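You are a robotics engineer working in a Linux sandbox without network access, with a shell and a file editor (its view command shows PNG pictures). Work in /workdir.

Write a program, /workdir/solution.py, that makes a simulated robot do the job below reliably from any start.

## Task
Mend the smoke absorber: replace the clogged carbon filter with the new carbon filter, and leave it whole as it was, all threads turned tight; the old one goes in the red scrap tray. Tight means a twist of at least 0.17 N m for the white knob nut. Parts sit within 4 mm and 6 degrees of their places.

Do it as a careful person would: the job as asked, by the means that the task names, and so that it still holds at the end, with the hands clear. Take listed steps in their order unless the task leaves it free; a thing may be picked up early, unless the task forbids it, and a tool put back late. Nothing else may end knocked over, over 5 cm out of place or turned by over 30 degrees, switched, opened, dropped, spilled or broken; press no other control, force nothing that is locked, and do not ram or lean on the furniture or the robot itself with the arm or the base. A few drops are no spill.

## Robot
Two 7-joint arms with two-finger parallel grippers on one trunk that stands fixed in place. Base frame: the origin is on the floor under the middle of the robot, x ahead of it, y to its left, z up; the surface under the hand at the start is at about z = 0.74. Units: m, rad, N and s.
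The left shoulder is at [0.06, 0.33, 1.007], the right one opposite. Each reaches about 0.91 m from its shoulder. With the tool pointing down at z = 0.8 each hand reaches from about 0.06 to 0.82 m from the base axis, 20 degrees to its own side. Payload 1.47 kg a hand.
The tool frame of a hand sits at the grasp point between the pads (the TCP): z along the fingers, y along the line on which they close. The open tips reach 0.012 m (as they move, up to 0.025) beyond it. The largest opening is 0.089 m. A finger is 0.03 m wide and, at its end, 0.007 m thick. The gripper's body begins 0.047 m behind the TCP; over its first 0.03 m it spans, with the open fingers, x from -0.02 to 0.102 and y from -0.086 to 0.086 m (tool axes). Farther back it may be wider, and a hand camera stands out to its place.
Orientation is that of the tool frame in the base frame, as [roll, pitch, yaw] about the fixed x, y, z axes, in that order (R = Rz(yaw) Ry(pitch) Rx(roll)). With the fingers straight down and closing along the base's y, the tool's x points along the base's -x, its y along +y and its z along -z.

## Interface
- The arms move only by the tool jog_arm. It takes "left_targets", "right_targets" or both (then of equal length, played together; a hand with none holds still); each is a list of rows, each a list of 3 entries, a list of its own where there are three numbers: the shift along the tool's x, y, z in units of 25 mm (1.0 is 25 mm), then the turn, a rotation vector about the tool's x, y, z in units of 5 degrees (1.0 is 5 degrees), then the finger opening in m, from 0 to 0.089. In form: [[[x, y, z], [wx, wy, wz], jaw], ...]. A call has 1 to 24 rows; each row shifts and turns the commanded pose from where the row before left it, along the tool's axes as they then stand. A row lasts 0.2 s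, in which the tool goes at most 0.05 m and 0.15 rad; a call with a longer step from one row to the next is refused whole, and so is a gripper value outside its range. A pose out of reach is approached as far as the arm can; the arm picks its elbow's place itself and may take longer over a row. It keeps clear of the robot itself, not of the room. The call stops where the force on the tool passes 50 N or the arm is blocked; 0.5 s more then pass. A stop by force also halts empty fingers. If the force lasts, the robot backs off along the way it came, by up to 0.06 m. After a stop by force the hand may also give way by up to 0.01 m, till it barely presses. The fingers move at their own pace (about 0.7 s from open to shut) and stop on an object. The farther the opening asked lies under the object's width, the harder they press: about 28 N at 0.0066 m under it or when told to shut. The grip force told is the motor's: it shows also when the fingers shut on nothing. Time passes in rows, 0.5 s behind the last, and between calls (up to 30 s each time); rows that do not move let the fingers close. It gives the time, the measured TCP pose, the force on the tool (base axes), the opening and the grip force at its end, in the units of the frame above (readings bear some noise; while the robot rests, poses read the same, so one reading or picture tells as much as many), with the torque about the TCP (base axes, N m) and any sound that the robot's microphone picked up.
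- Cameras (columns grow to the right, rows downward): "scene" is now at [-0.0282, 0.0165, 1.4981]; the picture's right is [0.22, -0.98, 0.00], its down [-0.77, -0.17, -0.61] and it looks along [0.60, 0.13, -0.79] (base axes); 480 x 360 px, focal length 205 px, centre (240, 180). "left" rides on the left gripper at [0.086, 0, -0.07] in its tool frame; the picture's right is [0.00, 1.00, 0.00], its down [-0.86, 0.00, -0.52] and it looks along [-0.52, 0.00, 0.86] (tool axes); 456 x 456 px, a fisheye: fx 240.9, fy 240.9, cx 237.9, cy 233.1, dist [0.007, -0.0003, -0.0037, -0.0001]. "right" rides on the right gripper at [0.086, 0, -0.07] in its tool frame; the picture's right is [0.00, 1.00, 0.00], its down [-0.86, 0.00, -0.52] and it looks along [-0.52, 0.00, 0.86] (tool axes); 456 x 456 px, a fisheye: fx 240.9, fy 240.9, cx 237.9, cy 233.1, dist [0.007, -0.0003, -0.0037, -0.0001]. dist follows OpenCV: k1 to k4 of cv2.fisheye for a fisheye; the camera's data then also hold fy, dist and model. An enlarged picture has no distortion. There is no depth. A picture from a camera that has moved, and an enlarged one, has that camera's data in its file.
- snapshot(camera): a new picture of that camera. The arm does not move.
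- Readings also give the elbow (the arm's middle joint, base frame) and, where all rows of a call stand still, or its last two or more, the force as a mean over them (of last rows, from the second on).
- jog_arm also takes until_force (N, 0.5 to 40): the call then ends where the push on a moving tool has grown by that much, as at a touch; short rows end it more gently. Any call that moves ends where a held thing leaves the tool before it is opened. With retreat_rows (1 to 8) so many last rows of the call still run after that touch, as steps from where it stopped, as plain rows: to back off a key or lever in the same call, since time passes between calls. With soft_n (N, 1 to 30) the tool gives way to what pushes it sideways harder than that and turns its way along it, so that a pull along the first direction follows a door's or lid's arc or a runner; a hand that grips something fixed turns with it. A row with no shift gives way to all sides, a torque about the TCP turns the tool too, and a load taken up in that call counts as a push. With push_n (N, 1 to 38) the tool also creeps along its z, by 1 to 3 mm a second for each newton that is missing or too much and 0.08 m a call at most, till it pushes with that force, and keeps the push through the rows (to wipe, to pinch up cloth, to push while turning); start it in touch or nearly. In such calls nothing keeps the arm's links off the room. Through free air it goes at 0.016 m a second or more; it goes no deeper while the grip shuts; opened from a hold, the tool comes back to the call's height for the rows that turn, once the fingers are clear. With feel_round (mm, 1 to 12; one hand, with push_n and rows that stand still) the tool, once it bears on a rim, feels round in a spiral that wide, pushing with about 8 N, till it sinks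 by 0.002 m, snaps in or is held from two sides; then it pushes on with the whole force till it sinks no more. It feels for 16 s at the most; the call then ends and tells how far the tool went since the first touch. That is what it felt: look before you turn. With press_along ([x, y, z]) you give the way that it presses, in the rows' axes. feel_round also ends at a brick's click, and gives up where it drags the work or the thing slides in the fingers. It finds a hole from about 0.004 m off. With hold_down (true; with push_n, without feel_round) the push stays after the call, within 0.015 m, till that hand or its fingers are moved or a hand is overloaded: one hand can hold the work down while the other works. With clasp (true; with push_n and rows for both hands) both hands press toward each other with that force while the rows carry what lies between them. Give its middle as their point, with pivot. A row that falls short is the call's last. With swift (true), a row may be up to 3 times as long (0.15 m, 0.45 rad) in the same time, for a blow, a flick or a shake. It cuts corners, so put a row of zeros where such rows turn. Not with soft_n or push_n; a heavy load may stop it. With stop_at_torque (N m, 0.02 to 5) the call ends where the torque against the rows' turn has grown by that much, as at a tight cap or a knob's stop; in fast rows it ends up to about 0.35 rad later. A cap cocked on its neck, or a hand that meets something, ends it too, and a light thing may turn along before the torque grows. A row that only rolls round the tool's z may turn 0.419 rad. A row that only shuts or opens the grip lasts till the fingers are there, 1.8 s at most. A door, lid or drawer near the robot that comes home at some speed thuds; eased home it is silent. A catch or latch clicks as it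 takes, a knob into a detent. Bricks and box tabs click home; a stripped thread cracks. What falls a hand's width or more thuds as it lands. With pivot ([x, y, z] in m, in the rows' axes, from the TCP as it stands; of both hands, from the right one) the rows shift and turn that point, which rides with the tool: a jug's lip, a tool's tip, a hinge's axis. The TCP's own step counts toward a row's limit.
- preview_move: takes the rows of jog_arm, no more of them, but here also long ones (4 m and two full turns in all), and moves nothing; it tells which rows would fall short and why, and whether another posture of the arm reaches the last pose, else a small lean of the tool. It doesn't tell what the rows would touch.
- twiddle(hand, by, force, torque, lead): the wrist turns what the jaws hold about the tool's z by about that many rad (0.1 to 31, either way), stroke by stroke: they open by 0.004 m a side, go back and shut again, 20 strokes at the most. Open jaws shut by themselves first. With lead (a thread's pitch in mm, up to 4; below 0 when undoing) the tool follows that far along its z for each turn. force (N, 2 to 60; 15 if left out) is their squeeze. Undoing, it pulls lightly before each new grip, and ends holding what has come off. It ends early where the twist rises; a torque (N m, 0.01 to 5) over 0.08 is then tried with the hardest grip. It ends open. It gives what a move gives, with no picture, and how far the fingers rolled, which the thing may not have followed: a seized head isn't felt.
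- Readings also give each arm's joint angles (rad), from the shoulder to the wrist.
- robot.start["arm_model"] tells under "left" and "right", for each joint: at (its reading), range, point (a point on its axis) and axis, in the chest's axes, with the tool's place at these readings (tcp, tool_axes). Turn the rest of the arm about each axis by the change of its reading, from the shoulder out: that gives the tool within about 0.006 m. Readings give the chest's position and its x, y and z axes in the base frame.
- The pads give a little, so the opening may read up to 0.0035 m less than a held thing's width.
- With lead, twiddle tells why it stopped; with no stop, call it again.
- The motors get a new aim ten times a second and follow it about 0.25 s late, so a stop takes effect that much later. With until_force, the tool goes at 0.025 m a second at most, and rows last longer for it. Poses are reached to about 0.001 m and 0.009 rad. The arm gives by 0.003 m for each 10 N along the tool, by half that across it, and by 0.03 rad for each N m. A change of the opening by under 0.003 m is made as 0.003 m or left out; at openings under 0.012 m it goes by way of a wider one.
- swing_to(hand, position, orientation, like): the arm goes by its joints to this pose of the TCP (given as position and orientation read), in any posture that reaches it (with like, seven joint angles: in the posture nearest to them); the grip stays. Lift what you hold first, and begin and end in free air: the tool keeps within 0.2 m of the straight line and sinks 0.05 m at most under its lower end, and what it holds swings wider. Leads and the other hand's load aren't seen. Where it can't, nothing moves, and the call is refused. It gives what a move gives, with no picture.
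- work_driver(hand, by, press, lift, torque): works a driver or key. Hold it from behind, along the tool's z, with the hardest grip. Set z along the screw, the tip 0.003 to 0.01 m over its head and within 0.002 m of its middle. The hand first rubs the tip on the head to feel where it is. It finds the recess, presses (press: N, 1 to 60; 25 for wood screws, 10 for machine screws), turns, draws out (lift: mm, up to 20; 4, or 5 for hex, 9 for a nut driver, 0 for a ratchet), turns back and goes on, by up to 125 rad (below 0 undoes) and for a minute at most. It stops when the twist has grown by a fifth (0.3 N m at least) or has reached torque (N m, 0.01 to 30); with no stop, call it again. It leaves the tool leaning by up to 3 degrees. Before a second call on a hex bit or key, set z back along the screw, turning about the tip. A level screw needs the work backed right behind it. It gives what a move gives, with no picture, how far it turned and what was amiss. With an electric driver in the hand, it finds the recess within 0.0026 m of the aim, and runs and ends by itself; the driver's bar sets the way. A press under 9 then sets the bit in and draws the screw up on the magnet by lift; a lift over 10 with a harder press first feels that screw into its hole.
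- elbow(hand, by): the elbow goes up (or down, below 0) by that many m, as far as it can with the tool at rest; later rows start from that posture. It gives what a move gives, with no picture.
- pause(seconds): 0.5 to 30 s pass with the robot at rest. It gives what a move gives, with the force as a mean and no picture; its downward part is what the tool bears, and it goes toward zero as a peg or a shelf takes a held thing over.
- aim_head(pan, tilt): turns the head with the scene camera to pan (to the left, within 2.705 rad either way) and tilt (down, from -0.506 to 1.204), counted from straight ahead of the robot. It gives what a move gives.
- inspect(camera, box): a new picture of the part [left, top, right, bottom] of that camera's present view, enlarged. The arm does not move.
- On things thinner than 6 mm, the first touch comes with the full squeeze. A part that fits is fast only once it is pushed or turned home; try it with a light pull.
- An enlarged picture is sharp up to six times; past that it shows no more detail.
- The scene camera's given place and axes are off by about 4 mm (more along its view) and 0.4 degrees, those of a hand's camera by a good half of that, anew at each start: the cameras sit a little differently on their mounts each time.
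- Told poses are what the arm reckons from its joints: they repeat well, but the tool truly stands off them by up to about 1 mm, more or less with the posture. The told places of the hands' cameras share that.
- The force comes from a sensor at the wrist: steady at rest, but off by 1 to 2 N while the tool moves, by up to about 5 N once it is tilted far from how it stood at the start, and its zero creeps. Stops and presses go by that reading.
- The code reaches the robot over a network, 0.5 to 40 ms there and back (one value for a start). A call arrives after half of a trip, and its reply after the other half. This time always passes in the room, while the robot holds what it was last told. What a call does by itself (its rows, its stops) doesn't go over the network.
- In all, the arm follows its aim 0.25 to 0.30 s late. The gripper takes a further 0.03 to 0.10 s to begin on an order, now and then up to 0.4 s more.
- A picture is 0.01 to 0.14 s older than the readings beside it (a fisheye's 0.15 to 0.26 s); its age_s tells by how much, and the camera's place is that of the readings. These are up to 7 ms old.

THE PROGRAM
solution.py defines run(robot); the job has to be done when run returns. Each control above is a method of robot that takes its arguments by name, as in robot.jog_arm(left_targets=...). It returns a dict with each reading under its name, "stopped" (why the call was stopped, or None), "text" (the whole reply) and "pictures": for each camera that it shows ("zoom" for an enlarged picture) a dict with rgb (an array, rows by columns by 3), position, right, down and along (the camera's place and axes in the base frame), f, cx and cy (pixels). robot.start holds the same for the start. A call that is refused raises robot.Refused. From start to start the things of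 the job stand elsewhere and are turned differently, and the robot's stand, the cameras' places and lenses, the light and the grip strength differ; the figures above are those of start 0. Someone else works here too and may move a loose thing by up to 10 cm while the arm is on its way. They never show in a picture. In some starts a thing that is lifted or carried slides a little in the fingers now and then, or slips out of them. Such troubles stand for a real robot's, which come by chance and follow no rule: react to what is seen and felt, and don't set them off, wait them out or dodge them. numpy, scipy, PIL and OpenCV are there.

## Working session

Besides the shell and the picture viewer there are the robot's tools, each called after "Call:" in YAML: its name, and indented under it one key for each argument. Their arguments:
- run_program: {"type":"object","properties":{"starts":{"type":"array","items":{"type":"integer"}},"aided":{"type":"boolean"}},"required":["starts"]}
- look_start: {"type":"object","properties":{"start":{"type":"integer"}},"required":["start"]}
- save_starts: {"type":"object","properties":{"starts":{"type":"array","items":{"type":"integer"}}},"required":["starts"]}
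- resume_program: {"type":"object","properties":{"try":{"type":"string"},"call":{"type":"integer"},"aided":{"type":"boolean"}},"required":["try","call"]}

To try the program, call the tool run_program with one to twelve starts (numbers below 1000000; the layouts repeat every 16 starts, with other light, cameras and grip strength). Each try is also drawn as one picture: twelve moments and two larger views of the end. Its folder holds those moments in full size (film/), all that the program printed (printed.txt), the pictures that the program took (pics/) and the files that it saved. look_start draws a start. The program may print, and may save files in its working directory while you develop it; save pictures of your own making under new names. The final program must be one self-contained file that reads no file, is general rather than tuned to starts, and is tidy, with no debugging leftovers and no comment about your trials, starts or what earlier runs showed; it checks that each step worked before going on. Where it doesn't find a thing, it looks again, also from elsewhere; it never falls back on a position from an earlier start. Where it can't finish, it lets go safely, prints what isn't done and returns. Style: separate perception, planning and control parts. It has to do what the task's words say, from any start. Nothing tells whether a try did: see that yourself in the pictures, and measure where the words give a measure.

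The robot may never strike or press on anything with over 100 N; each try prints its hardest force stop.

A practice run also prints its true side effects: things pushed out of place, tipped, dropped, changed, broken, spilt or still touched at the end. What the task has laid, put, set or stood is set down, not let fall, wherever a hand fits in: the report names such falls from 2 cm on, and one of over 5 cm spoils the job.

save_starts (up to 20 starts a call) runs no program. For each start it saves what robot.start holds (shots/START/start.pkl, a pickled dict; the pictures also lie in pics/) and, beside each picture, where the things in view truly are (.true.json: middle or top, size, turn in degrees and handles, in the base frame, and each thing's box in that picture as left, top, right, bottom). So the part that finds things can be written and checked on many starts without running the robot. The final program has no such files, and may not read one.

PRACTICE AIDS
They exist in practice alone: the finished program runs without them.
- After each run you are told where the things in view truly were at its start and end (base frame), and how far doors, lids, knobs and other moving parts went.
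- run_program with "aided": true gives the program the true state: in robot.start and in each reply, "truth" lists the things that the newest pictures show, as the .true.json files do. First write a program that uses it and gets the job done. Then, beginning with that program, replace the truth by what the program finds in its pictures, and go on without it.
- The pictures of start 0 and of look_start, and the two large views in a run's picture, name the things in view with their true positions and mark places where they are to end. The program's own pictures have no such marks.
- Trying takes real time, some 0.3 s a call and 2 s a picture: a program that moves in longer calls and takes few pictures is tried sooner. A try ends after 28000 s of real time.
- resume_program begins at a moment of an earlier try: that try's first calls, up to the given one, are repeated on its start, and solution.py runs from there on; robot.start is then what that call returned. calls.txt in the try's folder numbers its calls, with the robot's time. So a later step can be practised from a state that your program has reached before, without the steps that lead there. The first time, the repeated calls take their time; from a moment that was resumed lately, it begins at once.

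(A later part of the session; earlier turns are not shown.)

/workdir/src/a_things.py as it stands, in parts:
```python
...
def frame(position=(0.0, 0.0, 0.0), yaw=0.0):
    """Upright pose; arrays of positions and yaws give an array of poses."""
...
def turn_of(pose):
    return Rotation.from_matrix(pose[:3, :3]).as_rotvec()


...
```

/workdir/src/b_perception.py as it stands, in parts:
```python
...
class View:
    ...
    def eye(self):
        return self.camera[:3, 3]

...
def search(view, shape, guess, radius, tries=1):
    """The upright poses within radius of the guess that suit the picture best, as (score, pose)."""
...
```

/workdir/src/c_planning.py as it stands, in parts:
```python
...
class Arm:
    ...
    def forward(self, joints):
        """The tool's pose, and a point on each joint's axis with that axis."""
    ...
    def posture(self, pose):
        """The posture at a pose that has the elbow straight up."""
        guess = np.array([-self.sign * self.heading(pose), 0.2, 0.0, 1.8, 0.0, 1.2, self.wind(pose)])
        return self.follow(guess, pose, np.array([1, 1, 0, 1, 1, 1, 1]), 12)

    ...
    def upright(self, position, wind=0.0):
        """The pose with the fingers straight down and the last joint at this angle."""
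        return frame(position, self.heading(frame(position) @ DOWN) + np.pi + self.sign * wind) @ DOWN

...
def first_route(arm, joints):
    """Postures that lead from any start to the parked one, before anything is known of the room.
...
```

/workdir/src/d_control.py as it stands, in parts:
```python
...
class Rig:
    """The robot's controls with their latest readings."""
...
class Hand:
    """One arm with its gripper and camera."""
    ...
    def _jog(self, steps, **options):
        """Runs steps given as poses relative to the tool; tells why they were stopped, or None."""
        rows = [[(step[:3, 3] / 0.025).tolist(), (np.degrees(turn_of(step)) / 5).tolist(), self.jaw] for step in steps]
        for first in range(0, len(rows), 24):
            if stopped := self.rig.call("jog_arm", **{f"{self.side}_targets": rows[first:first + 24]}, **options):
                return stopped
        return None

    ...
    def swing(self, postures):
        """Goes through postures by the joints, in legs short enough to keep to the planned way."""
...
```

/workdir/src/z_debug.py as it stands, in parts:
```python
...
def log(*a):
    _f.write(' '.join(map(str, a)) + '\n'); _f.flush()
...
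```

```bash
cd /workdir && cat > lv.sh <<'EOF'
#!/bin/sh
# lv.sh RUN [tail lines]
f=runs/$1/log.txt
tail -n ${2:-30} $f | sed -e 's/jog_a //' -e 's/q3\/7 //' -e "s/{'until_force': /uf/" -e "s/{'stop_at_torque': /st/" -e 's/stopped in row/STOP/' -e 's/(left hand)://' -e 's/(right hand)://' -e 's/  */ /g' | cut -c1-${3:-165}
EOF
chmod +x lv.sh; ./lv.sh 010_start1 22; echo; ./lv.sh 010_start2 42; echo; ./lv.sh 010_start3 42; grep -h -i "twid" runs/00*/calls.txt | head -5; grep -l -i "twid" runs/*/*.txt
```

```text
 272 430.3 l n3 p[ 565.9 -118.5 788. ] [ 0.04 -1.27] w0.220 F[ 0.2 -0.3 -0.6] T0.01 gap35.8 
 273 431.0 l n1 p[ 565.8 -118.7 788. ] [ 0.03 -1.26] w0.220 F[ 0.3 -0.1 0.2] T0.01 gap35.8 
 274 431.8 l n1 p[ 566. -118.5 788.5] [ 0.04 -1.26] w0.220 F[ 0.2 -0.1 0. ] T0.01 gap35.8 
 275 432.5 l n1 p[ 566.1 -118.6 787.8] [ 0.03 -1.25] w0.220 F[ 0.1 -0.2 0.2] T0.0 gap35.8 
 276 434.7 l n8uf3.0} p[ 566.7 -118.4 768.1] [ 0.04 -1.26] w0.218 F[ 0.2 -0.3 0.1] T0.0 gap35.8 
 277 435.8 l n1 p[ 566.7 -118.4 768. ] [ 0.04 -1.26] w0.218 F[ 0.3 -0.2 0.1] T0.0 gap25.0 
LIFT left
 278 441.2 l n24uf6.0} p[ 565.5 -118.1 868.2] [ 0.05 -1.26] w0.230 F[ 0.2 -0.3 -0.3] T0.0 gap25.0 HELD err[-0.51 -0.85] dz-0.7 yaw46 tilt4 
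CARRY left
 279 443.0 l n6 p[564.1 -9.4 867.9] [ 0.01 -1.41] w0.290 F[-0.2 -0.6 -0.1] T-0.01 gap25.0 HELD err[-1.15 -0.53] dz-1.4 yaw46 tilt4 
 280 445.7 l n11 p[564.5 -9.6 867.4] [-0.72 2.41] w0.215 F[ 0.4 -0.1 0. ] T0.01 gap24.0 HELD err[-1.58 0.6 ] dz3.1 yaw45 tilt0 
 281 446.5 l n1 p[564.6 -9.4 867.8] [-0.72 2.42] w0.215 F[ 0.4 -0.2 0. ] T0.01 gap24.0 HELD err[-0.68 0.4 ] dz2.7 yaw45 tilt0 
 picture 21 left
CHECK_HOLD left
 fit NUT sup0.90 n28 d[ 1.07 -0. 1.49][ 0. -2.11 0. ] 
 fit STUD sup0.55 n11 d[ 0.73 0.79 -0. ][-0. -0. -0.] 
 283 447.3 l n1 p[564.1 -8.4 858. ] [-0.71 2.41] w0.213 F[0.3 0. 0. ] T0.0 gap24.0 HELD err[-1.01 0.39] dz2.5 yaw45 tilt1 
 284 448.0 l n1 p[563.8 -8.8 858. ] [-0.71 2.41] w0.213 F[0.4 0.2 0. ] T0.0 gap24.0 HELD err[-0.92 0.78] dz2.5 yaw45 tilt0 
 285 448.8 l n1 p[564.9 -8.8 857.8] [-0.71 2.41] w0.213 F[ 0.4 -0.1 -0.1] T0.01 gap24.0 HELD err[-0.8 0.77] dz2.7 yaw45 tilt1 
 286 450.5 l n6uf3.0} p[564.6 -9.4 845.4] [-0.7 2.4] w0.209 F[ 0.6 -0.7 -0.2] T0.02 gap24.0 HELD err[-0.55 0.34] dz3.1 yaw45 tilt0 
TROUBLE in screw_on the first nut did not go onto its stud
END real 605

 165 269.5 r n1 p[ 552.2 -152.8 867.9] [-0.4 2.21] w0.276 F[ 0. -0.4 0. ] T0.01 gap24.8 HELD err[-0.1 -0.24] dz-3.4 yaw21 tilt0 
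 166 274.5 r n24uf3.0} p[ 552.2 -152.5 770.5] [-0.37 2.12] w0.246 F[ 0.2 -0.3 -0.1] T0.0 gap24.8 HELD err[-0.1 0.46] dz-3.0 yaw21 tilt0 STOP 22 the force on the tool
 167 275.5 r n1 p[ 552.2 -152.6 770.4] [-0.37 2.12] w0.246 F[ 0.1 -0.3 -0.3] T0.0 gap35.5 
 168 277.0 r n5 p[ 551.6 -152.9 874.7] [-0.44 2.2 ] w0.276 F[-0.4 -1. -0.1] T0.0 gap35.5 
MOVE grille
PICK grille
LOCATE left grille
CALIBRATE left
 169 280.8 swing r n0 dq0.00 p[ 339.6 -329.9 1099.8] [0. 0.] w0.350 F[ 0.4 -0.4 0.3] T0.01 gap35.5 
 170 282.5 swing l n0 dq0.12 p[ 555.7 178.2 1074.3] [ 0.12 -0.19] w0.393 F[-0.1 -0.2 0.3] T-0.01 gap35.5 
 171 284.9 swing l n0 dq0.02 p[653.8 -57.4 904.5] [ 0.02 -0.39] w0.273 F[-0.3 -0.5 -0.5] T0.01 gap35.5 
 172 286.8 l n1 p[653.7 -58.7 904.8] [ 0.02 -0.39] w0.272 F[ 0. -0.3 -0.3] T0.0 gap88.7 
 173 287.6 l n1 p[653.8 -58.5 904.6] [ 0.02 -0.39] w0.272 F[ 0. -0.3 -0.5] T0.01 gap88.7 
 picture 13 left
 search CLOSED_ABSORBER r0.025 [0.89] d[0. 2.08]
 fit CLOSED_ABSORBER sup0.96 n85 d[ 0.95 -1.03 0.1 ][0. 0. 0.13] 
SIGHT left smoke absorber True err[-0.35 -0.5 ] dz0.0 yaw-0 tilt0
 175 289.4 l n1 p[653.8 -58.6 904.7] [ 0.02 -0.39] w0.272 F[-0.4 -0.2 -0.4] T0.01 gap29.5 
 176 290.1 l n1 p[654.6 -57.9 885.8] [ 0.02 -0.38] w0.272 F[ 0. -0.4 0.3] T0.01 gap29.5 
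 177 291.0 l n1 p[652.2 -58.3 868.2] [ 0.02 -0.38] w0.270 F[-0.3 -0.1 -0.4] T0.01 gap29.5 
 178 291.8 l n1 p[654.6 -58.2 867.8] [ 0.02 -0.38] w0.270 F[ 0. -0.4 -0.2] T0.01 gap29.5 
 179 292.5 l n1 p[653.6 -58.3 869.2] [ 0.03 -0.39] w0.272 F[-0.2 -0.5 -0.3] T0.02 gap29.5 
 180 293.4 l n1 p[654.1 -57.5 867.6] [ 0.02 -0.38] w0.271 F[ 0. -0.2 -0.2] T0.0 gap29.5 
 181 295.7 l n9uf3.0} p[654. -58. 843.8] [ 0.03 -0.38] w0.269 F[ 0.2 0. -0.3] T0.0 gap29.5 
 182 296.9 l n1 p[653.8 -58. 843.6] [ 0.03 -0.38] w0.268 F[-0.1 -0.4 0.1] T0.0 gap10.0 
LIFT left
 183 299.4 l n10uf6.0} p[653.7 -58. 874.6] [ 0.03 -0.38] w0.271 F[-0.1 -0.5 -1.2] T0.01 gap10.0 HELD err[ 0.69 -0.57] dz0.6 yaw-0 tilt0 
CARRY left
 184 302.5 l n10 p[753.2 91.4 875.3] [ 0.04 -0.64] w0.332 F[-0.2 -0.2 -1.4] T0.0 gap10.0 HELD err[0.03 0.04] dz-0.1 yaw-0 tilt0 
 185 303.2 l n1 p[753.2 91.7 875.4] [ 0.04 -0.64] w0.333 F[-0.3 -0.1 -1.1] T0.01 gap10.0 HELD err[ 0.02 -0.32] dz-0.2 yaw-0 tilt0 
 picture 14 left
CHECK_HOLD left
 fit GRILLE sup0.88 n68 d[0.4 0.44 1.17][0.1 0.08 0.18] 
CARRY left
 187 304.3 l n1 p[754.3 92.4 874.6] [ 0.04 -0.64] w0.332 F[ 0. -0.3 -1. ] T0.01 gap10.0 HELD err[ 0.11 -0.01] dz0.6 yaw-0 tilt0 
SET_DOWN left
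 188 305.0 l n1 p[752.9 92.6 873.8] [ 0.04 -0.66] w0.334 F[-0.1 -0.1 -1.1] T0.0 gap10.0 HELD err[ 0.59 -0.96] dz-0.6 yaw0 tilt0 
 189 305.8 l n1 p[754.3 91.1 874.9] [ 0.04 -0.64] w0.332 F[-0.1 -0.2 -1.1] T0.0 gap10.0 HELD err[ 0.13 -0.7 ] dz0.3 yaw-0 tilt0 
 190 306.5 l n1 p[754.1 92.3 874.5] [ 0.04 -0.64] w0.333 F[ 0. -0.2 -1.2] T0.0 gap10.0 HELD err[ 0.12 -0.92] dz-0.3 yaw-0 tilt0 
 191 310.3 l n24uf3.0} p[753.7 92.6 791.8] [ 0.04 -0.66] w0.331 F[-0.1 -0.3 0. ] T0.01 gap0.0 HELD err[ 0.52 -0.22] dz-17.6 yaw-0 tilt0 STOP 17 the held thing left t
TROUBLE in set_down the grille did not come down at its place
END real 441

 231 374.4 l n18uf3.0} p[601.1 101. 816.9] [-0.19 0.32] w0.309 F[ 0.4 -0.2 -0.2] T0.0 gap10.0 HELD err[-0.1 0.04] dz0.6 yaw-0 tilt0 STOP 17 the force on the tool cha
 232 375.4 l n1 p[601.1 101. 816.8] [-0.19 0.32] w0.309 F[ 0.3 0. -0.7] T0.01 gap30.0 
 233 376.6 l n3 p[600.6 101.2 874.5] [-0.2 0.33] w0.319 F[ 0.2 0.2 -0.7] T0.0 gap30.0 
MOVE grille
PICK grille
LOCATE left grille
CALIBRATE left
 234 378.0 swing l n0 dq0.01 p[792.4 120.5 874.5] [-0.01 0.38] w0.332 F[ 0. 0. -0.4] T-0.02 gap30.0 
 235 379.4 l n1 p[792.1 119.8 874.7] [-0.01 0.38] w0.332 F[ 0.2 0.3 -0.6] T-0.02 gap88.8 
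 236 380.1 l n1 p[792.1 119.8 874.8] [-0.01 0.38] w0.332 F[ 0.3 0.1 -0.8] T-0.02 gap88.8 
 picture 19 left
 search GRILLE r0.025 [0.9] d[2.08 0. ]
 fit GRILLE sup0.99 n113 d[-0.75 0.39 0.1 ][0. 0. 0.37] 
SIGHT left grille True err[ 0.13 -0.39] dz0.0 yaw0 tilt0
 238 381.6 l n1 p[792.1 119.8 874.7] [-0.01 0.38] w0.332 F[ 0.3 0.3 -0.8] T-0.02 gap29.5 
 239 382.5 l n1 p[793.3 120.9 854.7] [-0.01 0.39] w0.331 F[ 0.1 0.5 -1. ] T-0.04 gap29.5 
 240 383.6 l n3 p[794. 119.8 802. ] [-0.02 0.42] w0.327 F[ 0.2 0.2 -0.1] T-0.02 gap29.5 
 241 384.4 l n1 p[792.7 120.3 800.9] [-0.02 0.41] w0.326 F[ 0.1 0.3 -0.2] T-0.02 gap29.5 
 242 385.1 l n1 p[793.6 120.6 802.3] [-0.02 0.41] w0.328 F[ 0.2 0.5 -0.8] T-0.03 gap29.5 
 243 385.9 l n1 p[793.4 119.6 802.5] [-0.02 0.41] w0.327 F[ 0.5 0.3 -0.8] T-0.03 gap29.5 
 244 388.2 l n9uf3.0} p[793.6 119.6 775. ] [-0.02 0.42] w0.326 F[ 0.1 0.2 -0.1] T-0.02 gap29.5 
 245 389.4 l n1 p[793.6 119.5 775.1] [-0.02 0.42] w0.325 F[-0.5 0.2 0.3] T-0.01 gap10.0 
LIFT left
 246 394.7 l n24uf6.0} p[793.8 120.1 875.8] [-0.01 0.39] w0.331 F[ 0.3 0.3 -1.3] T-0.03 gap10.0 HELD err[-0.28 -0.2 ] dz0.8 yaw0 tilt0 
CARRY left
 247 397.9 l n13 p[547.4 100.8 875.5] [-0.07 0.74] w0.356 F[-0.3 0. -1.4] T-0.02 gap10.0 HELD err[0.22 0.16] dz-0.8 yaw0 tilt0 
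 248 398.7 l n1 p[547.5 100.7 875. ] [-0.07 0.76] w0.356 F[-0.3 0.5 -1.3] T-0.05 gap10.0 HELD err[-0.05 0.25] dz-0.4 yaw0 tilt0 
 picture 20 left
CHECK_HOLD left
 fit GRILLE sup0.71 n52 d[-0.09 0.04 -0.12][-0.01 -0.08 0.22] 
 search OPEN_ABSORBER r0.025 [0.93] d[-2.08 0. ]
 fit OPEN_ABSORBER sup1.00 n35 d[ 1.48 -0.24 -0.02][0. 0. 0.01] 
SIGHT left smoke absorber True err[0.6 0.67] dz0.0 yaw-0 tilt0
CARRY left
 250 399.9 l n3 p[592.4 99.6 876.1] [-0.06 0.67] w0.347 F[-0.2 -0.1 -1.2] T-0.02 gap10.0 HELD err[0.05 0.36] dz-0.5 yaw1 tilt0 
SET_DOWN left smoke absorber
 251 400.7 l n1 p[591.9 100.9 875.8] [-0.06 0.67] w0.347 F[ 0. -0.1 -1.7] T-0.01 gap10.0 HELD err[0.55 0.05] dz-0.2 yaw0 tilt0 
 252 401.4 l n1 p[592.3 100.2 876.7] [-0.06 0.67] w0.346 F[-0.2 0.3 -1.5] T-0.03 gap10.0 HELD err[0.1 0.63] dz-0.1 yaw-0 tilt0 
 253 402.2 l n1 p[591.5 100.4 875.9] [-0.06 0.67] w0.347 F[-0.1 0.4 -1.4] T-0.04 gap10.0 HELD err[-0.05 0.55] dz-0.3 yaw0 tilt0 
 254 404.2 l n11uf3.0} p[591.6 100.1 851.7] [-0.07 0.7 ] w0.341 F[ 0.4 0.5 -1.4] T-0.04 gap10.0 HELD err[-0.15 -0.1 ] dz-0.1 yaw0 tilt0 STOP 7 the force on the tool 
TROUBLE in set_down the grille did not come down at its place
END real 553
10 32.2 s twiddle
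12 93.9 s twiddle
10 32.2 s twiddle
12 93.9 s twiddle
10 32.2 s twiddle
runs/003_start12/calls.txt
runs/003_start12/printed.txt
runs/004_start12/calls.txt
runs/005_start12/calls.txt
runs/006_start12/calls.txt
runs/006_start12/log.txt
```

```bash
cd /workdir && grep -n -i -A3 "twid" runs/006_start12/log.txt | cut -c1-600 | head -30; grep -n -i -A2 "twid" runs/003_start12/printed.txt | cut -c1-500 | head; grep -n -B1 -A1 twid runs/006_start12/calls.txt
```

```text
10:[twiddle{'hand': 'left', 'by': 2.0, 'lead': 1.0, 'torque': 0.25} real 35.4] t=240.8 p=[0.556, 0.1196, 0.8392] o=[-3.135, 0.002, -1.899] F=[-0.1, 0.0, 0.4] T=[-0.01, -0.03, 0.01] gap=0.0365 gf=0.0 q7=-1.386 the twist at the wrist rose to the torque asked for ['fingers rolled: 0.716', 'strokes: 3', 'stopped: the twist at the wrist rose to the torque asked for']
11-    N [('absorber', [0.631, 0.123, 0.783], 4.0, 0), ('knob nut', [0.556, 0.118, 0.822], 149.0, 0), ('knob nut', [0.706, 0.128, 0.822], 4.0, 0)]
12:[twiddle{'hand': 'left', 'by': 1.0, 'lead': 1.0, 'torque': 0.25} real 18.9] t=252.3 p=[0.5562, 0.1203, 0.8392] o=[-3.14, 0.002, -1.951] F=[0.1, -0.1, 0.5] T=[0.01, 0.01, -0.01] gap=0.0372 gf=0.1 q7=-1.435 the twist at the wrist rose to the torque asked for ['fingers rolled: 0.017', 'strokes: 2', 'stopped: the twist at the wrist rose to the torque asked for']
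13-    N [('absorber', [0.631, 0.123, 0.783], 4.0, 0), ('knob nut', [0.556, 0.118, 0.822], 143.0, 0), ('knob nut', [0.705, 0.128, 0.822], 4.0, 0)]
14-[grip 0.036] t=253.5 p=[0.5563, 0.1203, 0.8392] o=[-3.14, 0.002, -1.951] F=[0.1, -0.1, 0.4] T=[0.0, 0.01, -0.01] gap=0.0372 gf=0.0 q7=-1.435  []
15-[grip 0.0] t=254.8 p=[0.5563, 0.1203, 0.8392] o=[-3.14, 0.002, -1.951] F=[1.0, 0.0, 0.3] T=[0.1, 0.28, 0.04] gap=0.0239 gf=28.3 q7=-1.435  []
31:[twiddle{'hand': 'left', 'by': -6.28, 'lead': -1.0} real 45.8] t=32.2 p=[0.5588, 0.1191, 0.8443] o=[3.142, 0.0, 0.595] F=[-0.2, -0.1, 0.1] T=[0.0, -0.03, 0.0] gap=0.0369 gf=0.0 q=[0.703, 0.4, -0.332, 1.913, 0.169, 0.855, 0.88] stop=None ['fingers rolled: -6.283', 'strokes: 3']
32-    T smoke absorber [0.633, 0.123, 0.783] 4.0 0 [0.74, 0.825]
33-    T new carbon filter [0.621, -0.118, 0.754] -77.0 0 [0.74, 0.769]
--
40:[twiddle{'hand': 'left', 'by': -12.56, 'lead': -1.0} real 101.8] t=93.9 p=[0.5584, 0.1193, 0.8506] o=[3.133, -0.003, 0.585] F=[-0.3, 0.0, 0.3] T=[-0.01, -0.06, 0.01] gap=0.038 gf=0.0 q=[0.579, 0.37, -0.195, 1.92, 0.096, 0.852, 0.92] stop=None ['fingers rolled: -12.566', 'strokes: 6']
41-    T smoke absorber [0.633, 0.123, 0.783] 4.0 0 [0.74, 0.825]
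42-    T new carbon filter [0.621, -0.118, 0.754] -77.0 0 [0.74, 0.769]
9-9 8.0 s inspect
10:10 32.2 s twiddle
11-11 32.2 s inspect
12:12 93.9 s twiddle
13-13 93.9 s inspect
--
89-89 219.6 s jog_arm
90:90 240.8 s twiddle
91:91 252.3 s twiddle
92-92 253.5 s jog_arm
```

```bash
cd /workdir && sed -n 1,400p runs/006_start12/log.txt | cut -c1-260 | grep -v "^ *$" | tail -70
```

```text
[grip 0.0] t=205.2 p=[0.5582, 0.1173, 0.8402] o=[3.138, 0.009, 2.306] F=[-0.4, 0.0, 0.3] T=[0.01, -0.08, -0.02] gap=0.0239 gf=27.6 q7=2.562  []
[roll 5.00 real 9.8] t=208.8 p=[0.5579, 0.1184, 0.8387] o=[-3.14, 0.0, -2.702] F=[-1.6, 3.0, 1.0] T=[-0.01, 0.13, 0.06] gap=0.0239 gf=27.5 q7=-2.149  []
    N [('absorber', [0.631, 0.123, 0.783], 4.0, 0), ('knob nut', [0.557, 0.117, 0.823], 131.0, 0), ('knob nut', [0.706, 0.128, 0.822], 4.0, 0)]
[roll -4.75 real 5.6] t=212.1 p=[0.5578, 0.1176, 0.8389] o=[3.134, 0.005, 2.051] F=[0.0, 0.3, 1.3] T=[-0.01, -0.07, -0.01] gap=0.0359 gf=0.2 q7=2.327  []
[grip 0.0] t=213.1 p=[0.5579, 0.1165, 0.8398] o=[3.136, 0.005, 2.053] F=[-2.0, 1.2, 4.4] T=[-0.03, -0.02, -0.01] gap=0.0239 gf=28.0 q7=2.328  []
[roll 5.00 real 9.3] t=216.7 p=[0.5578, 0.1182, 0.8389] o=[-3.136, 0.003, -2.95] F=[-2.9, 2.3, 4.8] T=[-0.02, -0.01, 0.03] gap=0.0239 gf=28.3 q7=-2.377  []
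    N [('absorber', [0.631, 0.123, 0.783], 4.0, 0), ('knob nut', [0.557, 0.117, 0.823], -154.0, 0), ('knob nut', [0.706, 0.129, 0.822], 4.0, 0)]
[grip 0.0] t=217.8 p=[0.5578, 0.1182, 0.8389] o=[-3.136, 0.004, -2.953] F=[-3.3, 2.8, 5.2] T=[-0.06, -0.03, 0.02] gap=0.0239 gf=27.9 q7=-2.381  []
[grip 0.036] t=219.6 p=[0.5579, 0.1182, 0.8389] o=[-3.136, 0.004, -2.953] F=[-0.4, 0.1, 0.3] T=[-0.02, -0.07, 0.01] gap=0.0359 gf=0.0 q7=-2.381  []
[twiddle{'hand': 'left', 'by': 2.0, 'lead': 1.0, 'torque': 0.25} real 35.4] t=240.8 p=[0.556, 0.1196, 0.8392] o=[-3.135, 0.002, -1.899] F=[-0.1, 0.0, 0.4] T=[-0.01, -0.03, 0.01] gap=0.0365 gf=0.0 q7=-1.386 the twist at the wrist rose to the torque asked for ['
    N [('absorber', [0.631, 0.123, 0.783], 4.0, 0), ('knob nut', [0.556, 0.118, 0.822], 149.0, 0), ('knob nut', [0.706, 0.128, 0.822], 4.0, 0)]
[twiddle{'hand': 'left', 'by': 1.0, 'lead': 1.0, 'torque': 0.25} real 18.9] t=252.3 p=[0.5562, 0.1203, 0.8392] o=[-3.14, 0.002, -1.951] F=[0.1, -0.1, 0.5] T=[0.01, 0.01, -0.01] gap=0.0372 gf=0.1 q7=-1.435 the twist at the wrist rose to the torque asked for ['f
    N [('absorber', [0.631, 0.123, 0.783], 4.0, 0), ('knob nut', [0.556, 0.118, 0.822], 143.0, 0), ('knob nut', [0.705, 0.128, 0.822], 4.0, 0)]
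[grip 0.036] t=253.5 p=[0.5563, 0.1203, 0.8392] o=[-3.14, 0.002, -1.951] F=[0.1, -0.1, 0.4] T=[0.0, 0.01, -0.01] gap=0.0372 gf=0.0 q7=-1.435  []
[grip 0.0] t=254.8 p=[0.5563, 0.1203, 0.8392] o=[-3.14, 0.002, -1.951] F=[1.0, 0.0, 0.3] T=[0.1, 0.28, 0.04] gap=0.0239 gf=28.3 q7=-1.435  []
[roll 0.02 real 2.0] t=255.6 p=[0.5563, 0.1203, 0.8392] o=[-3.14, 0.002, -1.96] F=[1.2, -1.1, 0.3] T=[-0.08, -0.02, 0.27] gap=0.0239 gf=28.2 q7=-1.443  []
    N [('absorber', [0.631, 0.123, 0.783], 4.0, 0), ('knob nut', [0.556, 0.118, 0.822], 143.0, 0), ('knob nut', [0.705, 0.128, 0.822], 4.0, 0)]
[roll 0.02 real 1.5] t=256.4 p=[0.5563, 0.1204, 0.8392] o=[-3.14, 0.002, -1.979] F=[0.5, -0.6, 0.5] T=[0.09, 0.0, 0.26] gap=0.0239 gf=27.9 q7=-1.463  []
    N [('absorber', [0.631, 0.123, 0.783], 4.0, 0), ('knob nut', [0.556, 0.118, 0.822], 143.0, 0), ('knob nut', [0.705, 0.128, 0.822], 4.0, 0)]
[roll 0.02 real 1.3] t=257.1 p=[0.5564, 0.1205, 0.8391] o=[3.142, 0.002, -1.998] F=[-1.0, 0.7, 1.4] T=[-0.06, -0.07, 0.34] gap=0.0243 gf=27.8 q7=-1.48  []
    N [('absorber', [0.631, 0.123, 0.783], 4.0, 0), ('knob nut', [0.556, 0.118, 0.822], 142.0, 0), ('knob nut', [0.705, 0.128, 0.822], 4.0, 0)]
[roll 0.02 real 1.6] t=257.9 p=[0.5565, 0.1205, 0.8391] o=[3.141, 0.002, -2.016] F=[1.3, -0.9, 0.5] T=[-0.09, 0.02, 0.32] gap=0.0243 gf=27.8 q7=-1.496  []
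    N [('absorber', [0.631, 0.123, 0.783], 4.0, 0), ('knob nut', [0.556, 0.118, 0.822], 142.0, 0), ('knob nut', [0.705, 0.128, 0.822], 4.0, 0)]
[roll 0.02 real 2.0] t=258.7 p=[0.5566, 0.1206, 0.8391] o=[3.14, 0.0, -2.039] F=[-0.6, 0.4, 1.2] T=[0.09, 0.09, 0.36] gap=0.0243 gf=27.7 q7=-1.518  []
    N [('absorber', [0.631, 0.123, 0.783], 4.0, 0), ('knob nut', [0.556, 0.118, 0.822], 142.0, 0), ('knob nut', [0.705, 0.128, 0.822], 4.0, 0)]
[grip 0.036] t=259.6 p=[0.5566, 0.1206, 0.8391] o=[3.14, 0.002, -2.049] F=[-0.2, 0.0, 0.5] T=[-0.02, -0.05, 0.0] gap=0.0365 gf=0.1 q7=-1.527  []
[move [0.5566 0.1206 0.8891]] t=260.6 p=[0.5557, 0.1203, 0.8886] o=[-3.14, 0.0, -2.049] F=[0.1, 0.1, 0.2] T=[-0.01, 0.0, 0.02] gap=0.0365 gf=0.0 q7=-1.553  []
[roll -1.95 real 1.5] t=262.2 p=[0.5562, 0.1208, 0.8893] o=[-3.142, -0.002, -0.092] F=[0.0, 0.2, 0.3] T=[-0.04, -0.01, 0.0] gap=0.0365 gf=0.1 q7=0.335  []
[move [0.631 0.123 0.89 ]] t=263.1 p=[0.6308, 0.122, 0.8899] o=[-3.14, 0.0, 0.063] F=[0.2, 0.0, 0.5] T=[-0.03, -0.02, 0.0] gap=0.0365 gf=0.1 q7=0.436  []
[move [0.631 0.123 0.842]] t=264.1 p=[0.6307, 0.1228, 0.8421] o=[-3.138, -0.002, 0.07] F=[0.3, 0.2, 0.7] T=[-0.05, 0.03, 0.0] gap=0.0365 gf=0.0 q7=0.449  []
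[grip 0.0] t=265.7 p=[0.6306, 0.1239, 0.8419] o=[3.141, 0.0, 0.068] F=[0.3, 2.5, 1.5] T=[0.06, 0.61, -0.14] gap=0.0101 gf=28.3 q7=0.442  []
[move [0.6106 0.1239 0.8419]] t=267.3 p=[0.6141, 0.1236, 0.8423] o=[3.138, -0.009, 0.071] F=[7.4, 0.0, 0.6] T=[0.08, -0.08, -0.04] gap=0.0101 gf=28.1 q7=0.454  []
    N [('absorber', [0.615, 0.122, 0.783], 4.0, 0), ('knob nut', [0.54, 0.117, 0.822], 142.0, 0), ('knob nut', [0.689, 0.128, 0.823], 4.0, 0)]
[move [0.6341 0.1236 0.8423]] t=268.9 p=[0.6273, 0.1211, 0.8418] o=[3.141, 0.002, 0.07] F=[-9.4, 1.3, 3.2] T=[0.06, -0.08, 0.12] gap=0.0101 gf=27.9 q7=0.449  []
    N [('absorber', [0.627, 0.12, 0.783], 4.0, 0), ('knob nut', [0.552, 0.115, 0.823], 142.0, 0), ('knob nut', [0.702, 0.125, 0.822], 4.0, 0)]
[move [0.6273 0.1211 0.8518]] t=270.1 p=[0.63, 0.123, 0.8474] o=[3.14, 0.004, 0.072] F=[-0.5, 0.7, -11.4] T=[-0.07, 0.05, 0.03] gap=0.0101 gf=27.6 q7=0.442  []
    N [('absorber', [0.63, 0.122, 0.788], 4.0, 0), ('knob nut', [0.555, 0.117, 0.829], 142.0, 0), ('knob nut', [0.705, 0.128, 0.828], 4.0, 0)]
[grip 0.0] t=271.3 p=[0.6313, 0.1232, 0.8514] o=[3.138, 0.0, 0.072] F=[0.0, 0.0, -10.4] T=[0.01, -0.01, 0.01] gap=0.0101 gf=27.6 q7=0.442  []
[move [0.6313 0.1232 0.8414]] t=272.5 p=[0.6309, 0.1234, 0.8418] o=[3.14, 0.0, 0.072] F=[0.4, -0.2, -10.3] T=[0.01, 0.0, 0.0] gap=0.0101 gf=27.9 q7=0.443  []
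    N [('absorber', [0.631, 0.122, 0.783], 4.0, 0), ('knob nut', [0.556, 0.117, 0.822], 142.0, 0), ('knob nut', [0.706, 0.128, 0.823], 4.0, 0)]
[grip 0.036] t=273.6 p=[0.631, 0.1233, 0.8421] o=[3.14, -0.002, 0.072] F=[0.1, 0.0, 0.5] T=[-0.01, 0.01, 0.0] gap=0.0365 gf=0.0 q7=0.443  []
```

```bash
cd /workdir && cat src/a_things.py src/b_perception.py src/c_planning.py src/d_control.py > solution.py && cat >> solution.py <<'EOF'

def run(robot):
    f = open('log.txt', 'w')
    np.set_printoptions(precision=2, suppress=True, linewidth=200)
    rig = Rig(robot); h = Hand(rig, 'left'); r = Hand(rig, 'right')
    for x in (h, r): x.swing(first_route(x.arm, x.joints))
    goal = h.arm.upright((0.62, 0.05, 0.93), 0.8)
    h.swing([h.arm.posture(goal)])
    cmd = [h.arm.forward(h.arm.posture(goal))[0]]
    def go(tag, steps, **o):
        h._jog(steps, **o)
        for s in steps: cmd[0] = cmd[0] @ s
        e = np.linalg.inv(cmd[0]) @ h.pose
        print(tag, rig.readings['time_s'], e[:3, 3] * 1e3, np.degrees(turn_of(e)), file=f, flush=True)
    I = np.eye(4)
    go('rest', [I]); print(rig.readings['text'], file=f); go('rest', [I]); go('rest5', [I] * 5)
    for k in range(5): go('+x.5', [frame((0.0005, 0, 0))])
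    for k in range(5): go('-x.5', [frame((-0.0005, 0, 0))])
    for k in range(5): go('+y.5+3', [frame((0, 0.0005, 0))] + [I] * 3)
    for k in range(5): go('-y.5+3', [frame((0, -0.0005, 0))] + [I] * 3)
    for k in range(4):
        go('down', [frame((0, 0, 0.02))]); go('rest', [I]); go('up', [frame((0, 0, -0.02))]); go('rest', [I])
    for k in range(4):
        go('down slow', [frame((0, 0, 0.002))] * 6, until_force=3); go('up', [frame((0, 0, -0.012))])
    for k in range(4):
        go('down slower', [frame((0, 0, 0.001))] * 12); go('up', [frame((0, 0, -0.012))])
    for k in range(3):
        go('x', [frame((0.02, 0, 0))] * 3); go('rest', [I] * 4);  go('down slow', [frame((0, 0, 0.002))] * 6, until_force=3)
        go('-x', [frame((-0.02, 0, -0.004))] * 3); go('rest', [I] * 4)
    go('soft', [frame((0, 0, 0.002))] * 6, soft_n=2); print(rig.readings['text'], file=f)
    go('rest', [I])
EOF
python -c "import solution"
```

```text
(no output)
```

Call:
run_program:
  starts: [1]
  aided: true

```text
start 1: the program ran to its end; ended at 99 s after 79 calls; force stops 0; side effects: none; picture: runs/011_start1/film.png
truly, at the start (base frame, m): smoke absorber middle [0.684, -0.016, 0.783], turned 35.0 degrees; new carbon filter middle [0.446, -0.105, 0.754], turned 12.0 degrees; absorber grille middle [0.684, -0.016, 0.822], turned 35.0 degrees; white knob nut middle [0.623, -0.059, 0.822], turned 35.0 degrees; white knob nut middle [0.746, 0.027, 0.822], turned 35.0 degrees; clogged carbon filter middle [0.684, -0.016, 0.792], turned 35.0 degrees; red scrap tray top [0.4, 0.085, 0.744], turned 0.0 degrees; scrap tray middle [0.4, 0.085, 0.754], turned 0.0 degrees; leaflet middle [0.647, 0.345, 0.873], turned 3.0 degrees
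truly, at the end (base frame, m): smoke absorber middle [0.684, -0.016, 0.783], turned 35.0 degrees; new carbon filter middle [0.446, -0.105, 0.754], turned 12.0 degrees; absorber grille middle [0.684, -0.016, 0.822], turned 35.0 degrees; white knob nut middle [0.623, -0.059, 0.822], turned 35.0 degrees; white knob nut middle [0.746, 0.027, 0.822], turned 35.0 degrees; clogged carbon filter middle [0.684, -0.016, 0.792], turned 35.0 degrees; red scrap tray top [0.4, 0.085, 0.744], turned 0.0 degrees; scrap tray middle [0.4, 0.085, 0.754], turned 0.0 degrees; leaflet middle [0.647, 0.345, 0.873], turned 3.0 degrees; pulse tester middle [0.985, 0.04, 0.75], turned 80.0 degrees; servo motor middle [0.984, -0.077, 0.75], turned 12.0 degrees
truly, parts that move: brown kit box inner wall turns from 90 (shut) to 0 (open) degrees: 0 at the start, 0 to 0 on the way, 0 at the end
```

```bash
cd /workdir && cut -c1-250 runs/011_start1/log.txt | grep -v "^right_\|^chest\|^head"
```

```text
rest 14.8 [-0.    0.32  0.3 ] [-0.21 -0.11  0.2 ]
time_s: 14.8
left_position: [0.6201, 0.0497, 0.9297]
left_orientation: [3.138, 0.002, 0.333]
left_force: [-0.1, 0.0, 0.0]
left_mean force: [-0.02, -0.1, -0.15]
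left_ft_torque: [0.0, -0.01, 0.01]
left_finger_gap: 0.089
left_gripper_force: 0.1
left_joint angles: [0.45, 0.569, 0.017, 1.365, -0.007, 1.206, 0.801]
left_elbow: [0.2419, 0.2411, 1.2261]
left joints allow a turn about the tool's z of: [4.189, -2.443]
rest 15.5 [0.12 0.25 0.1 ] [-0.21 -0.    0.2 ]
rest5 17.1 [0.12 0.25 0.2 ] [-0.21 -0.    0.2 ]
+x.5 17.8 [-0.38  0.25  0.2 ] [-0.21 -0.    0.2 ]
+x.5 18.6 [ 0.34 -0.49 -0.1 ] [-0.21 -0.    0.2 ]
+x.5 19.3 [-0.29 -0.42 -0.  ] [-0.21 -0.11  0.2 ]
+x.5 20.1 [0.27 0.16 0.1 ] [-0.21 -0.    0.2 ]
+x.5 20.8 [-0.32  0.13  0.2 ] [-0.21 -0.    0.2 ]
-x.5 21.6 [0.18 0.13 0.2 ] [-0.21 -0.    0.2 ]
-x.5 22.3 [-0.36 -0.24  0.3 ] [-0.21 -0.    0.2 ]
-x.5 23.1 [ 0.14 -0.24  0.2 ] [-0.21 -0.    0.2 ]
-x.5 23.9 [-0.44  0.13 -0.  ] [-0.21 -0.11  0.2 ]
-x.5 24.6 [ 0.19  0.07 -0.1 ] [-0.21 -0.    0.2 ]
+y.5+3 25.9 [ 0.19 -0.43 -0.1 ] [-0.21 -0.    0.2 ]
+y.5+3 27.3 [-0.11 -0.08  0.2 ] [-0.21 -0.11  0.2 ]
+y.5+3 28.7 [-0.11 -0.58  0.1 ] [-0.21 -0.    0.2 ]
+y.5+3 30.0 [-0.07  0.62  0.1 ] [-0.21 -0.11  0.2 ]
+y.5+3 31.4 [0.02 0.16 0.1 ] [-0.21 -0.    0.2 ]
-y.5+3 32.7 [-0.07  0.62  0.1 ] [-0.21 -0.    0.2 ]
-y.5+3 34.1 [0.51 0.06 0.1 ] [-0.21 -0.    0.2 ]
-y.5+3 35.4 [-0.33  0.26 -0.  ] [-0.21 -0.    0.2 ]
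-y.5+3 36.8 [-0.03 -0.41 -0.1 ] [-0.21 -0.    0.2 ]
-y.5+3 38.1 [-0.03  0.09 -0.  ] [-0.21 -0.    0.2 ]
down 39.0 [-0.02 -0.85  0.5 ] [-0.21 -0.11  0.2 ]
rest 39.8 [ 0.01 -0.63  0.1 ] [-0.21 -0.    0.2 ]
up 40.7 [-0.92  0.21 -0.5 ] [-0.21 -0.    0.2 ]
rest 41.4 [-0.79  0.15 -0.5 ] [-0.21 -0.    0.2 ]
down 42.3 [0.06 0.13 0.1 ] [-0.21 -0.11  0.2 ]
rest 43.1 [-0.07  0.19 -0.3 ] [-0.21 -0.    0.2 ]
up 44.0 [-0.28 -0.42  0.2 ] [-0.21 -0.11  0.2 ]
rest 44.8 [-0.18 -0.38 -0.1 ] [-0.21 -0.    0.2 ]
down 45.5 [ 0.41  0.35 -1.2 ] [-0.32 -0.    0.2 ]
rest 46.3 [ 0.12  0.25 -0.3 ] [-0.21 -0.11  0.2 ]
up 47.2 [ 0.19  0.07 -0.3 ] [-0.21 -0.    0.2 ]
rest 47.9 [ 0.13 -0.06  0.2 ] [-0.21 -0.11  0.2 ]
down 48.8 [-0.22 -0.29 -0.  ] [-0.21 -0.11  0.2 ]
rest 49.6 [-0.16 -0.16 -0.3 ] [-0.21 -0.    0.2 ]
up 50.3 [-0.4  -0.67  0.4 ] [-0.21 -0.11  0.2 ]
rest 51.1 [-0.22 -0.29 -0.1 ] [-0.21 -0.    0.2 ]
down slow 52.8 [-0.06 -0.13  0.2 ] [-0.21 -0.11  0.2 ]
up 53.6 [-0.18 -0.38  0.4 ] [-0.21 -0.11  0.2 ]
down slow 55.3 [0.25 0.19 0.4 ] [-0.21 -0.11  0.2 ]
up 56.1 [-0.25 -0.19  0.4 ] [-0.21 -0.11  0.2 ]
down slow 57.8 [ 0.25  0.19 -0.1 ] [-0.21 -0.11  0.2 ]
up 58.6 [-0.5  -0.39  0.7 ] [-0.21 -0.11  0.2 ]
down slow 60.4 [-0.25  0.12  0.3 ] [-0.21 -0.11  0.2 ]
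up 61.1 [-0.44 -0.26  0.1 ] [-0.21 -0.11  0.2 ]
down slower 64.0 [-0.    0.32 -0.1 ] [-0.21 -0.11  0.2 ]
up 64.8 [-0.22  0.03 -0.1 ] [-0.21 -0.11  0.2 ]
down slower 67.8 [0.06 0.44 0.1 ] [-0.21 -0.11  0.2 ]
up 68.5 [-0.67  0.09  0.3 ] [-0.21 -0.11  0.2 ]
down slower 71.5 [-0.42  0.28 -0.3 ] [-0.21 -0.11  0.2 ]
up 72.2 [-0.22  0.03  0.5 ] [-0.21 -0.11  0.2 ]
down slower 75.2 [ 0.19  0.07 -0.6 ] [-0.21 -0.11  0.2 ]
up 75.9 [-0.18 -0.38  0.3 ] [-0.21 -0.11  0.2 ]
x 77.1 [ 0.03 -0.51  0.2 ] [-0.21 -0.11  0.2 ]
rest 78.4 [-0.15 -0.57  0.5 ] [-0.21 -0.    0.2 ]
down slow 80.2 [-0.58  0.34  0.1 ] [-0.21 -0.11  0.2 ]
-x 81.3 [-0.16 -0.16  0.5 ] [-0.21 -0.    0.2 ]
rest 82.7 [-0.  -0.   0.1] [-0.21 -0.    0.2 ]
x 84.0 [ 0.   -0.41  0.7 ] [-0.09 -0.11 -0.03]
rest 85.3 [-0.16 -0.26  0.3 ] [-0.09 -0.11 -0.03]
down slow 87.1 [-0.23 -0.07  0.4 ] [-0.09 -0.11 -0.03]
-x 88.4 [ 0.29 -0.22  0.1 ] [-0.09  0.   -0.03]
rest 89.8 [ 0.29 -0.22  0.1 ] [-0.09 -0.11 -0.03]
x 90.9 [-0.74  0.49 -0.6 ] [-0.21 -0.06  0.08]
rest 92.3 [-0.29  0.12 -0.1 ] [-0.09 -0.11 -0.03]
down slow 94.0 [-0.13 -0.04 -0.1 ] [-0.09 -0.11 -0.03]
-x 95.2 [ 0.03 -0.09  0.5 ] [-0.09  0.   -0.03]
rest 96.5 [-0.19 -0.07  0.2 ] [-0.09 -0.11 -0.03]
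soft 98.3 [-0.07  0.19  0.2 ] [-0.09 -0.11 -0.03]
time_s: 98.3
left_position: [0.62, 0.0498, 0.9178]
left_orientation: [3.14, 0.002, 0.337]
left_force: [-0.2, -0.2, 0.2]
left_ft_torque: [0.04, -0.03, 0.01]
left_finger_gap: 0.089
left_gripper_force: 0.1
left_joint angles: [0.452, 0.578, 0.016, 1.386, -0.007, 1.18, 0.803]
left_elbow: [0.243, 0.2402, 1.2239]
left joints allow a turn about the tool's z of: [4.189, -2.443]
rest 99.0 [-0.07  0.19 -0.1 ] [-0.09 -0.11 -0.03]
```

```bash
cd /workdir && cat > held.py <<'EOF'
import re,sys,glob
import numpy as np
for d in sorted(glob.glob('runs/%s*'%sys.argv[1])):
    prev=None; name=''
    for l in open(d+'/log.txt'):
        if l.startswith(('MOVE','UNSCREW','SCREW_ON')): name=l.strip()
        m=re.search(r'HELD err\[\s*(\S+)\s+(\S+)\s*\] dz(\S+) yaw(\S+) tilt(\S+)',l)
        if not m:
            if l.startswith(('PICK','UNSCREW')): prev=None
            continue
        v=np.array([float(x) for x in m.groups()])
        if prev is not None and (abs(v-prev)[:3].max()>2 or abs(v-prev)[4]>2):
            print(d[5:],name,l.split()[0],l.split()[1],prev,'->',v)
        prev=v
EOF
python held.py 010; grep -h "SIGHT" runs/010*/log.txt | awk '{print}' | cut -c1-90 | sort | awk 'NR%2==0' | head -50; grep -h "search NUT" runs/010*/log.txt | cut -c1-60 | tr '\n' ';'; grep -h "fit STUD" runs/010*/log.txt
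```

```text
010_start1 MOVE grille 253 406.4 [-0.2   0.88  0.3  -0.    0.  ] -> [-0.86  0.6  -3.6   0.    0.  ]
010_start1 SCREW_ON first nut 280 445.7 [-1.15 -0.53 -1.4  46.    4.  ] -> [-1.58  0.6   3.1  45.    0.  ]
010_start2 MOVE grille 191 310.3 [ 0.12 -0.92 -0.3  -0.    0.  ] -> [  0.52  -0.22 -17.6   -0.     0.  ]
SIGHT left first nut True err[ 0.6  -0.18] dz0.5 yaw0 tilt0
SIGHT left first nut True err[-0.76 -0.84] dz0.5 yaw-0 tilt0
SIGHT left first nut True err[0.02 0.22] dz0.0 yaw61 tilt0
SIGHT left grille True err[ 0.29 -0.59] dz0.0 yaw-0 tilt0
SIGHT left new filter True err[-1.35 -0.19] dz0.0 yaw-0 tilt0
SIGHT left scrap tray True err[-0.15 -2.06] dz0.0 yaw-0 tilt0
SIGHT left second nut False err[-0.   -0.19] dz0.5 yaw-0 tilt0
SIGHT left second nut True err[-0.15 -0.79] dz0.5 yaw-0 tilt0
SIGHT left smoke absorber True err[ 0.56 -0.3 ] dz0.0 yaw-0 tilt0
SIGHT left smoke absorber True err[ 0.64 -0.02] dz0.0 yaw-0 tilt0
SIGHT left smoke absorber True err[ 0.81 -0.17] dz0.0 yaw-0 tilt0
SIGHT left smoke absorber True err[ 3.37 -0.86] dz0.0 yaw-0 tilt0
SIGHT left smoke absorber True err[-0.35 -0.5 ] dz0.0 yaw-0 tilt0
SIGHT left smoke absorber True err[-0.68 -4.21] dz0.0 yaw-0 tilt0
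SIGHT left smoke absorber True err[-1.2  -0.91] dz0.0 yaw-0 tilt0
SIGHT left smoke absorber True err[-2.93 -0.84] dz0.0 yaw-1 tilt0
SIGHT left smoke absorber True err[0.12 1.02] dz0.0 yaw0 tilt0
SIGHT left smoke absorber True err[0.46 1.  ] dz0.0 yaw-0 tilt0
SIGHT left smoke absorber True err[0.6  0.67] dz0.0 yaw-0 tilt0
SIGHT left smoke absorber True err[1.38 3.5 ] dz0.0 yaw-0 tilt0
SIGHT right grille True err[-0.62  0.68] dz0.0 yaw0 tilt0
SIGHT right second nut False err[-1.21  0.06] dz0.5 yaw-1 tilt0
SIGHT right smoke absorber True err[ 0.65 -1.51] dz0.0 yaw-0 tilt0
SIGHT right smoke absorber True err[-0.4  1.2] dz0.0 yaw-0 tilt0
SIGHT right smoke absorber True err[-0.65  0.92] dz0.0 yaw0 tilt0
SIGHT right smoke absorber True err[-0.76  0.92] dz0.0 yaw0 tilt0
SIGHT right smoke absorber True err[-0.95  2.16] dz0.0 yaw-0 tilt0
SIGHT right smoke absorber True err[-3.71  1.36] dz0.0 yaw0 tilt0
SIGHT right smoke absorber True err[1.23 3.  ] dz0.0 yaw0 tilt0
    search NUT r0.012 [0.56] d[-1.64  0.82];    search NUT r0.012 [0.54] d[-1.64  0.  ];    search NUT r0.012 [0.85] d[-0.82 -0.82];    search NUT r0.012 [0.67] d[-0.82  0.82];    search NUT r0.012 [0.67] d[-0.82  0.  ];    search NUT r0.012 [0.82] d[1.64 0.  ];    search NUT r0.012 [0.67] d[0.   0.82];    search NUT r0.012 [0.53] d[-1.64 -0.82];    search NUT r0.012 [0.6] d[-2.46  1.64];    search NUT r0.012 [0.55] d[-0.82  0.  ];    fit STUD sup0.60 n12 d[-0.4  0.1  0. ][ 0.  0. -0.] 
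    fit STUD sup0.55 n11 d[ 0.73  0.79 -0.  ][-0. -0. -0.] 
```

```bash
cd /workdir && cat dbg.py && cat > ss.py <<'EOF'
import sys,pickle,cv2,numpy as np
P=pickle.load(open('runs/%s/shots.pkl'%sys.argv[1],'rb'))
idx=[int(a) for a in sys.argv[2:]]
ims=[]
for i in idx:
    im=P[i]['pic']['rgb'][...,::-1]
    s=520/max(im.shape[:2]); im=cv2.resize(im,None,fx=s,fy=s,interpolation=cv2.INTER_AREA)
    c=np.zeros((520,520,3),np.uint8); c[:im.shape[0],:im.shape[1]]=im
    cv2.putText(c,'%d %s'%(i,P[i]['who'][-3:]),(4,14),0,0.45,(0,255,255),1); ims.append(c)
while len(ims)%3: ims.append(np.zeros((520,520,3),np.uint8))
cv2.imwrite('m.png',np.vstack([np.hstack(ims[i:i+3]) for i in range(0,len(ims),3)]))
EOF
python ss.py 010_start0 6 8 12 14 16 18
```

```text
import pickle,glob,time
exec(open('src/a_things.py').read()+open('src/b_perception.py').read())
np.set_printoptions(precision=2,suppress=True,linewidth=190)
def tp(t):
    c=np.array(t['centre']);c[2]=t['foot_top_z'][0];return frame(c,np.radians(t['yaw']))
def draw(v,sh,pose,k=1.5,reach=0.002,gain=10):
    im=cv2.resize(v.rgb.astype(np.uint8)[:,:,::-1],None,fx=k,fy=k,interpolation=cv2.INTER_CUBIC).copy()
    m=cv2.resize(v.seen,im.shape[1::-1])<0.5; im[m]=(im[m]*0.6+np.array([0,0,60])).astype(np.uint8)
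    P,N,F,C=find_edges(v,sh,pose,reach); U=v.project(place(pose,P))
    for u,f,c in zip(U,F,C):
        a=tuple(((u+.5)*k).astype(int)); b=tuple(((u+.5+(f-u)*gain)*k).astype(int))
        if c: cv2.line(im,a,b,(0,255,255),1)
        cv2.circle(im,a,1,(0,0,255) if c else (255,0,255),-1)
    return im
def mont(ims,cols,out='v.png'):
    h=max(i.shape[0] for i in ims);w=max(i.shape[1] for i in ims)
    M=np.zeros(((len(ims)+cols-1)//cols*h,cols*w,3),np.uint8)
    for i,im in enumerate(ims): M[i//cols*h:i//cols*h+im.shape[0],i%cols*w:i%cols*w+im.shape[1]]=im
    cv2.imwrite(out,M)
```

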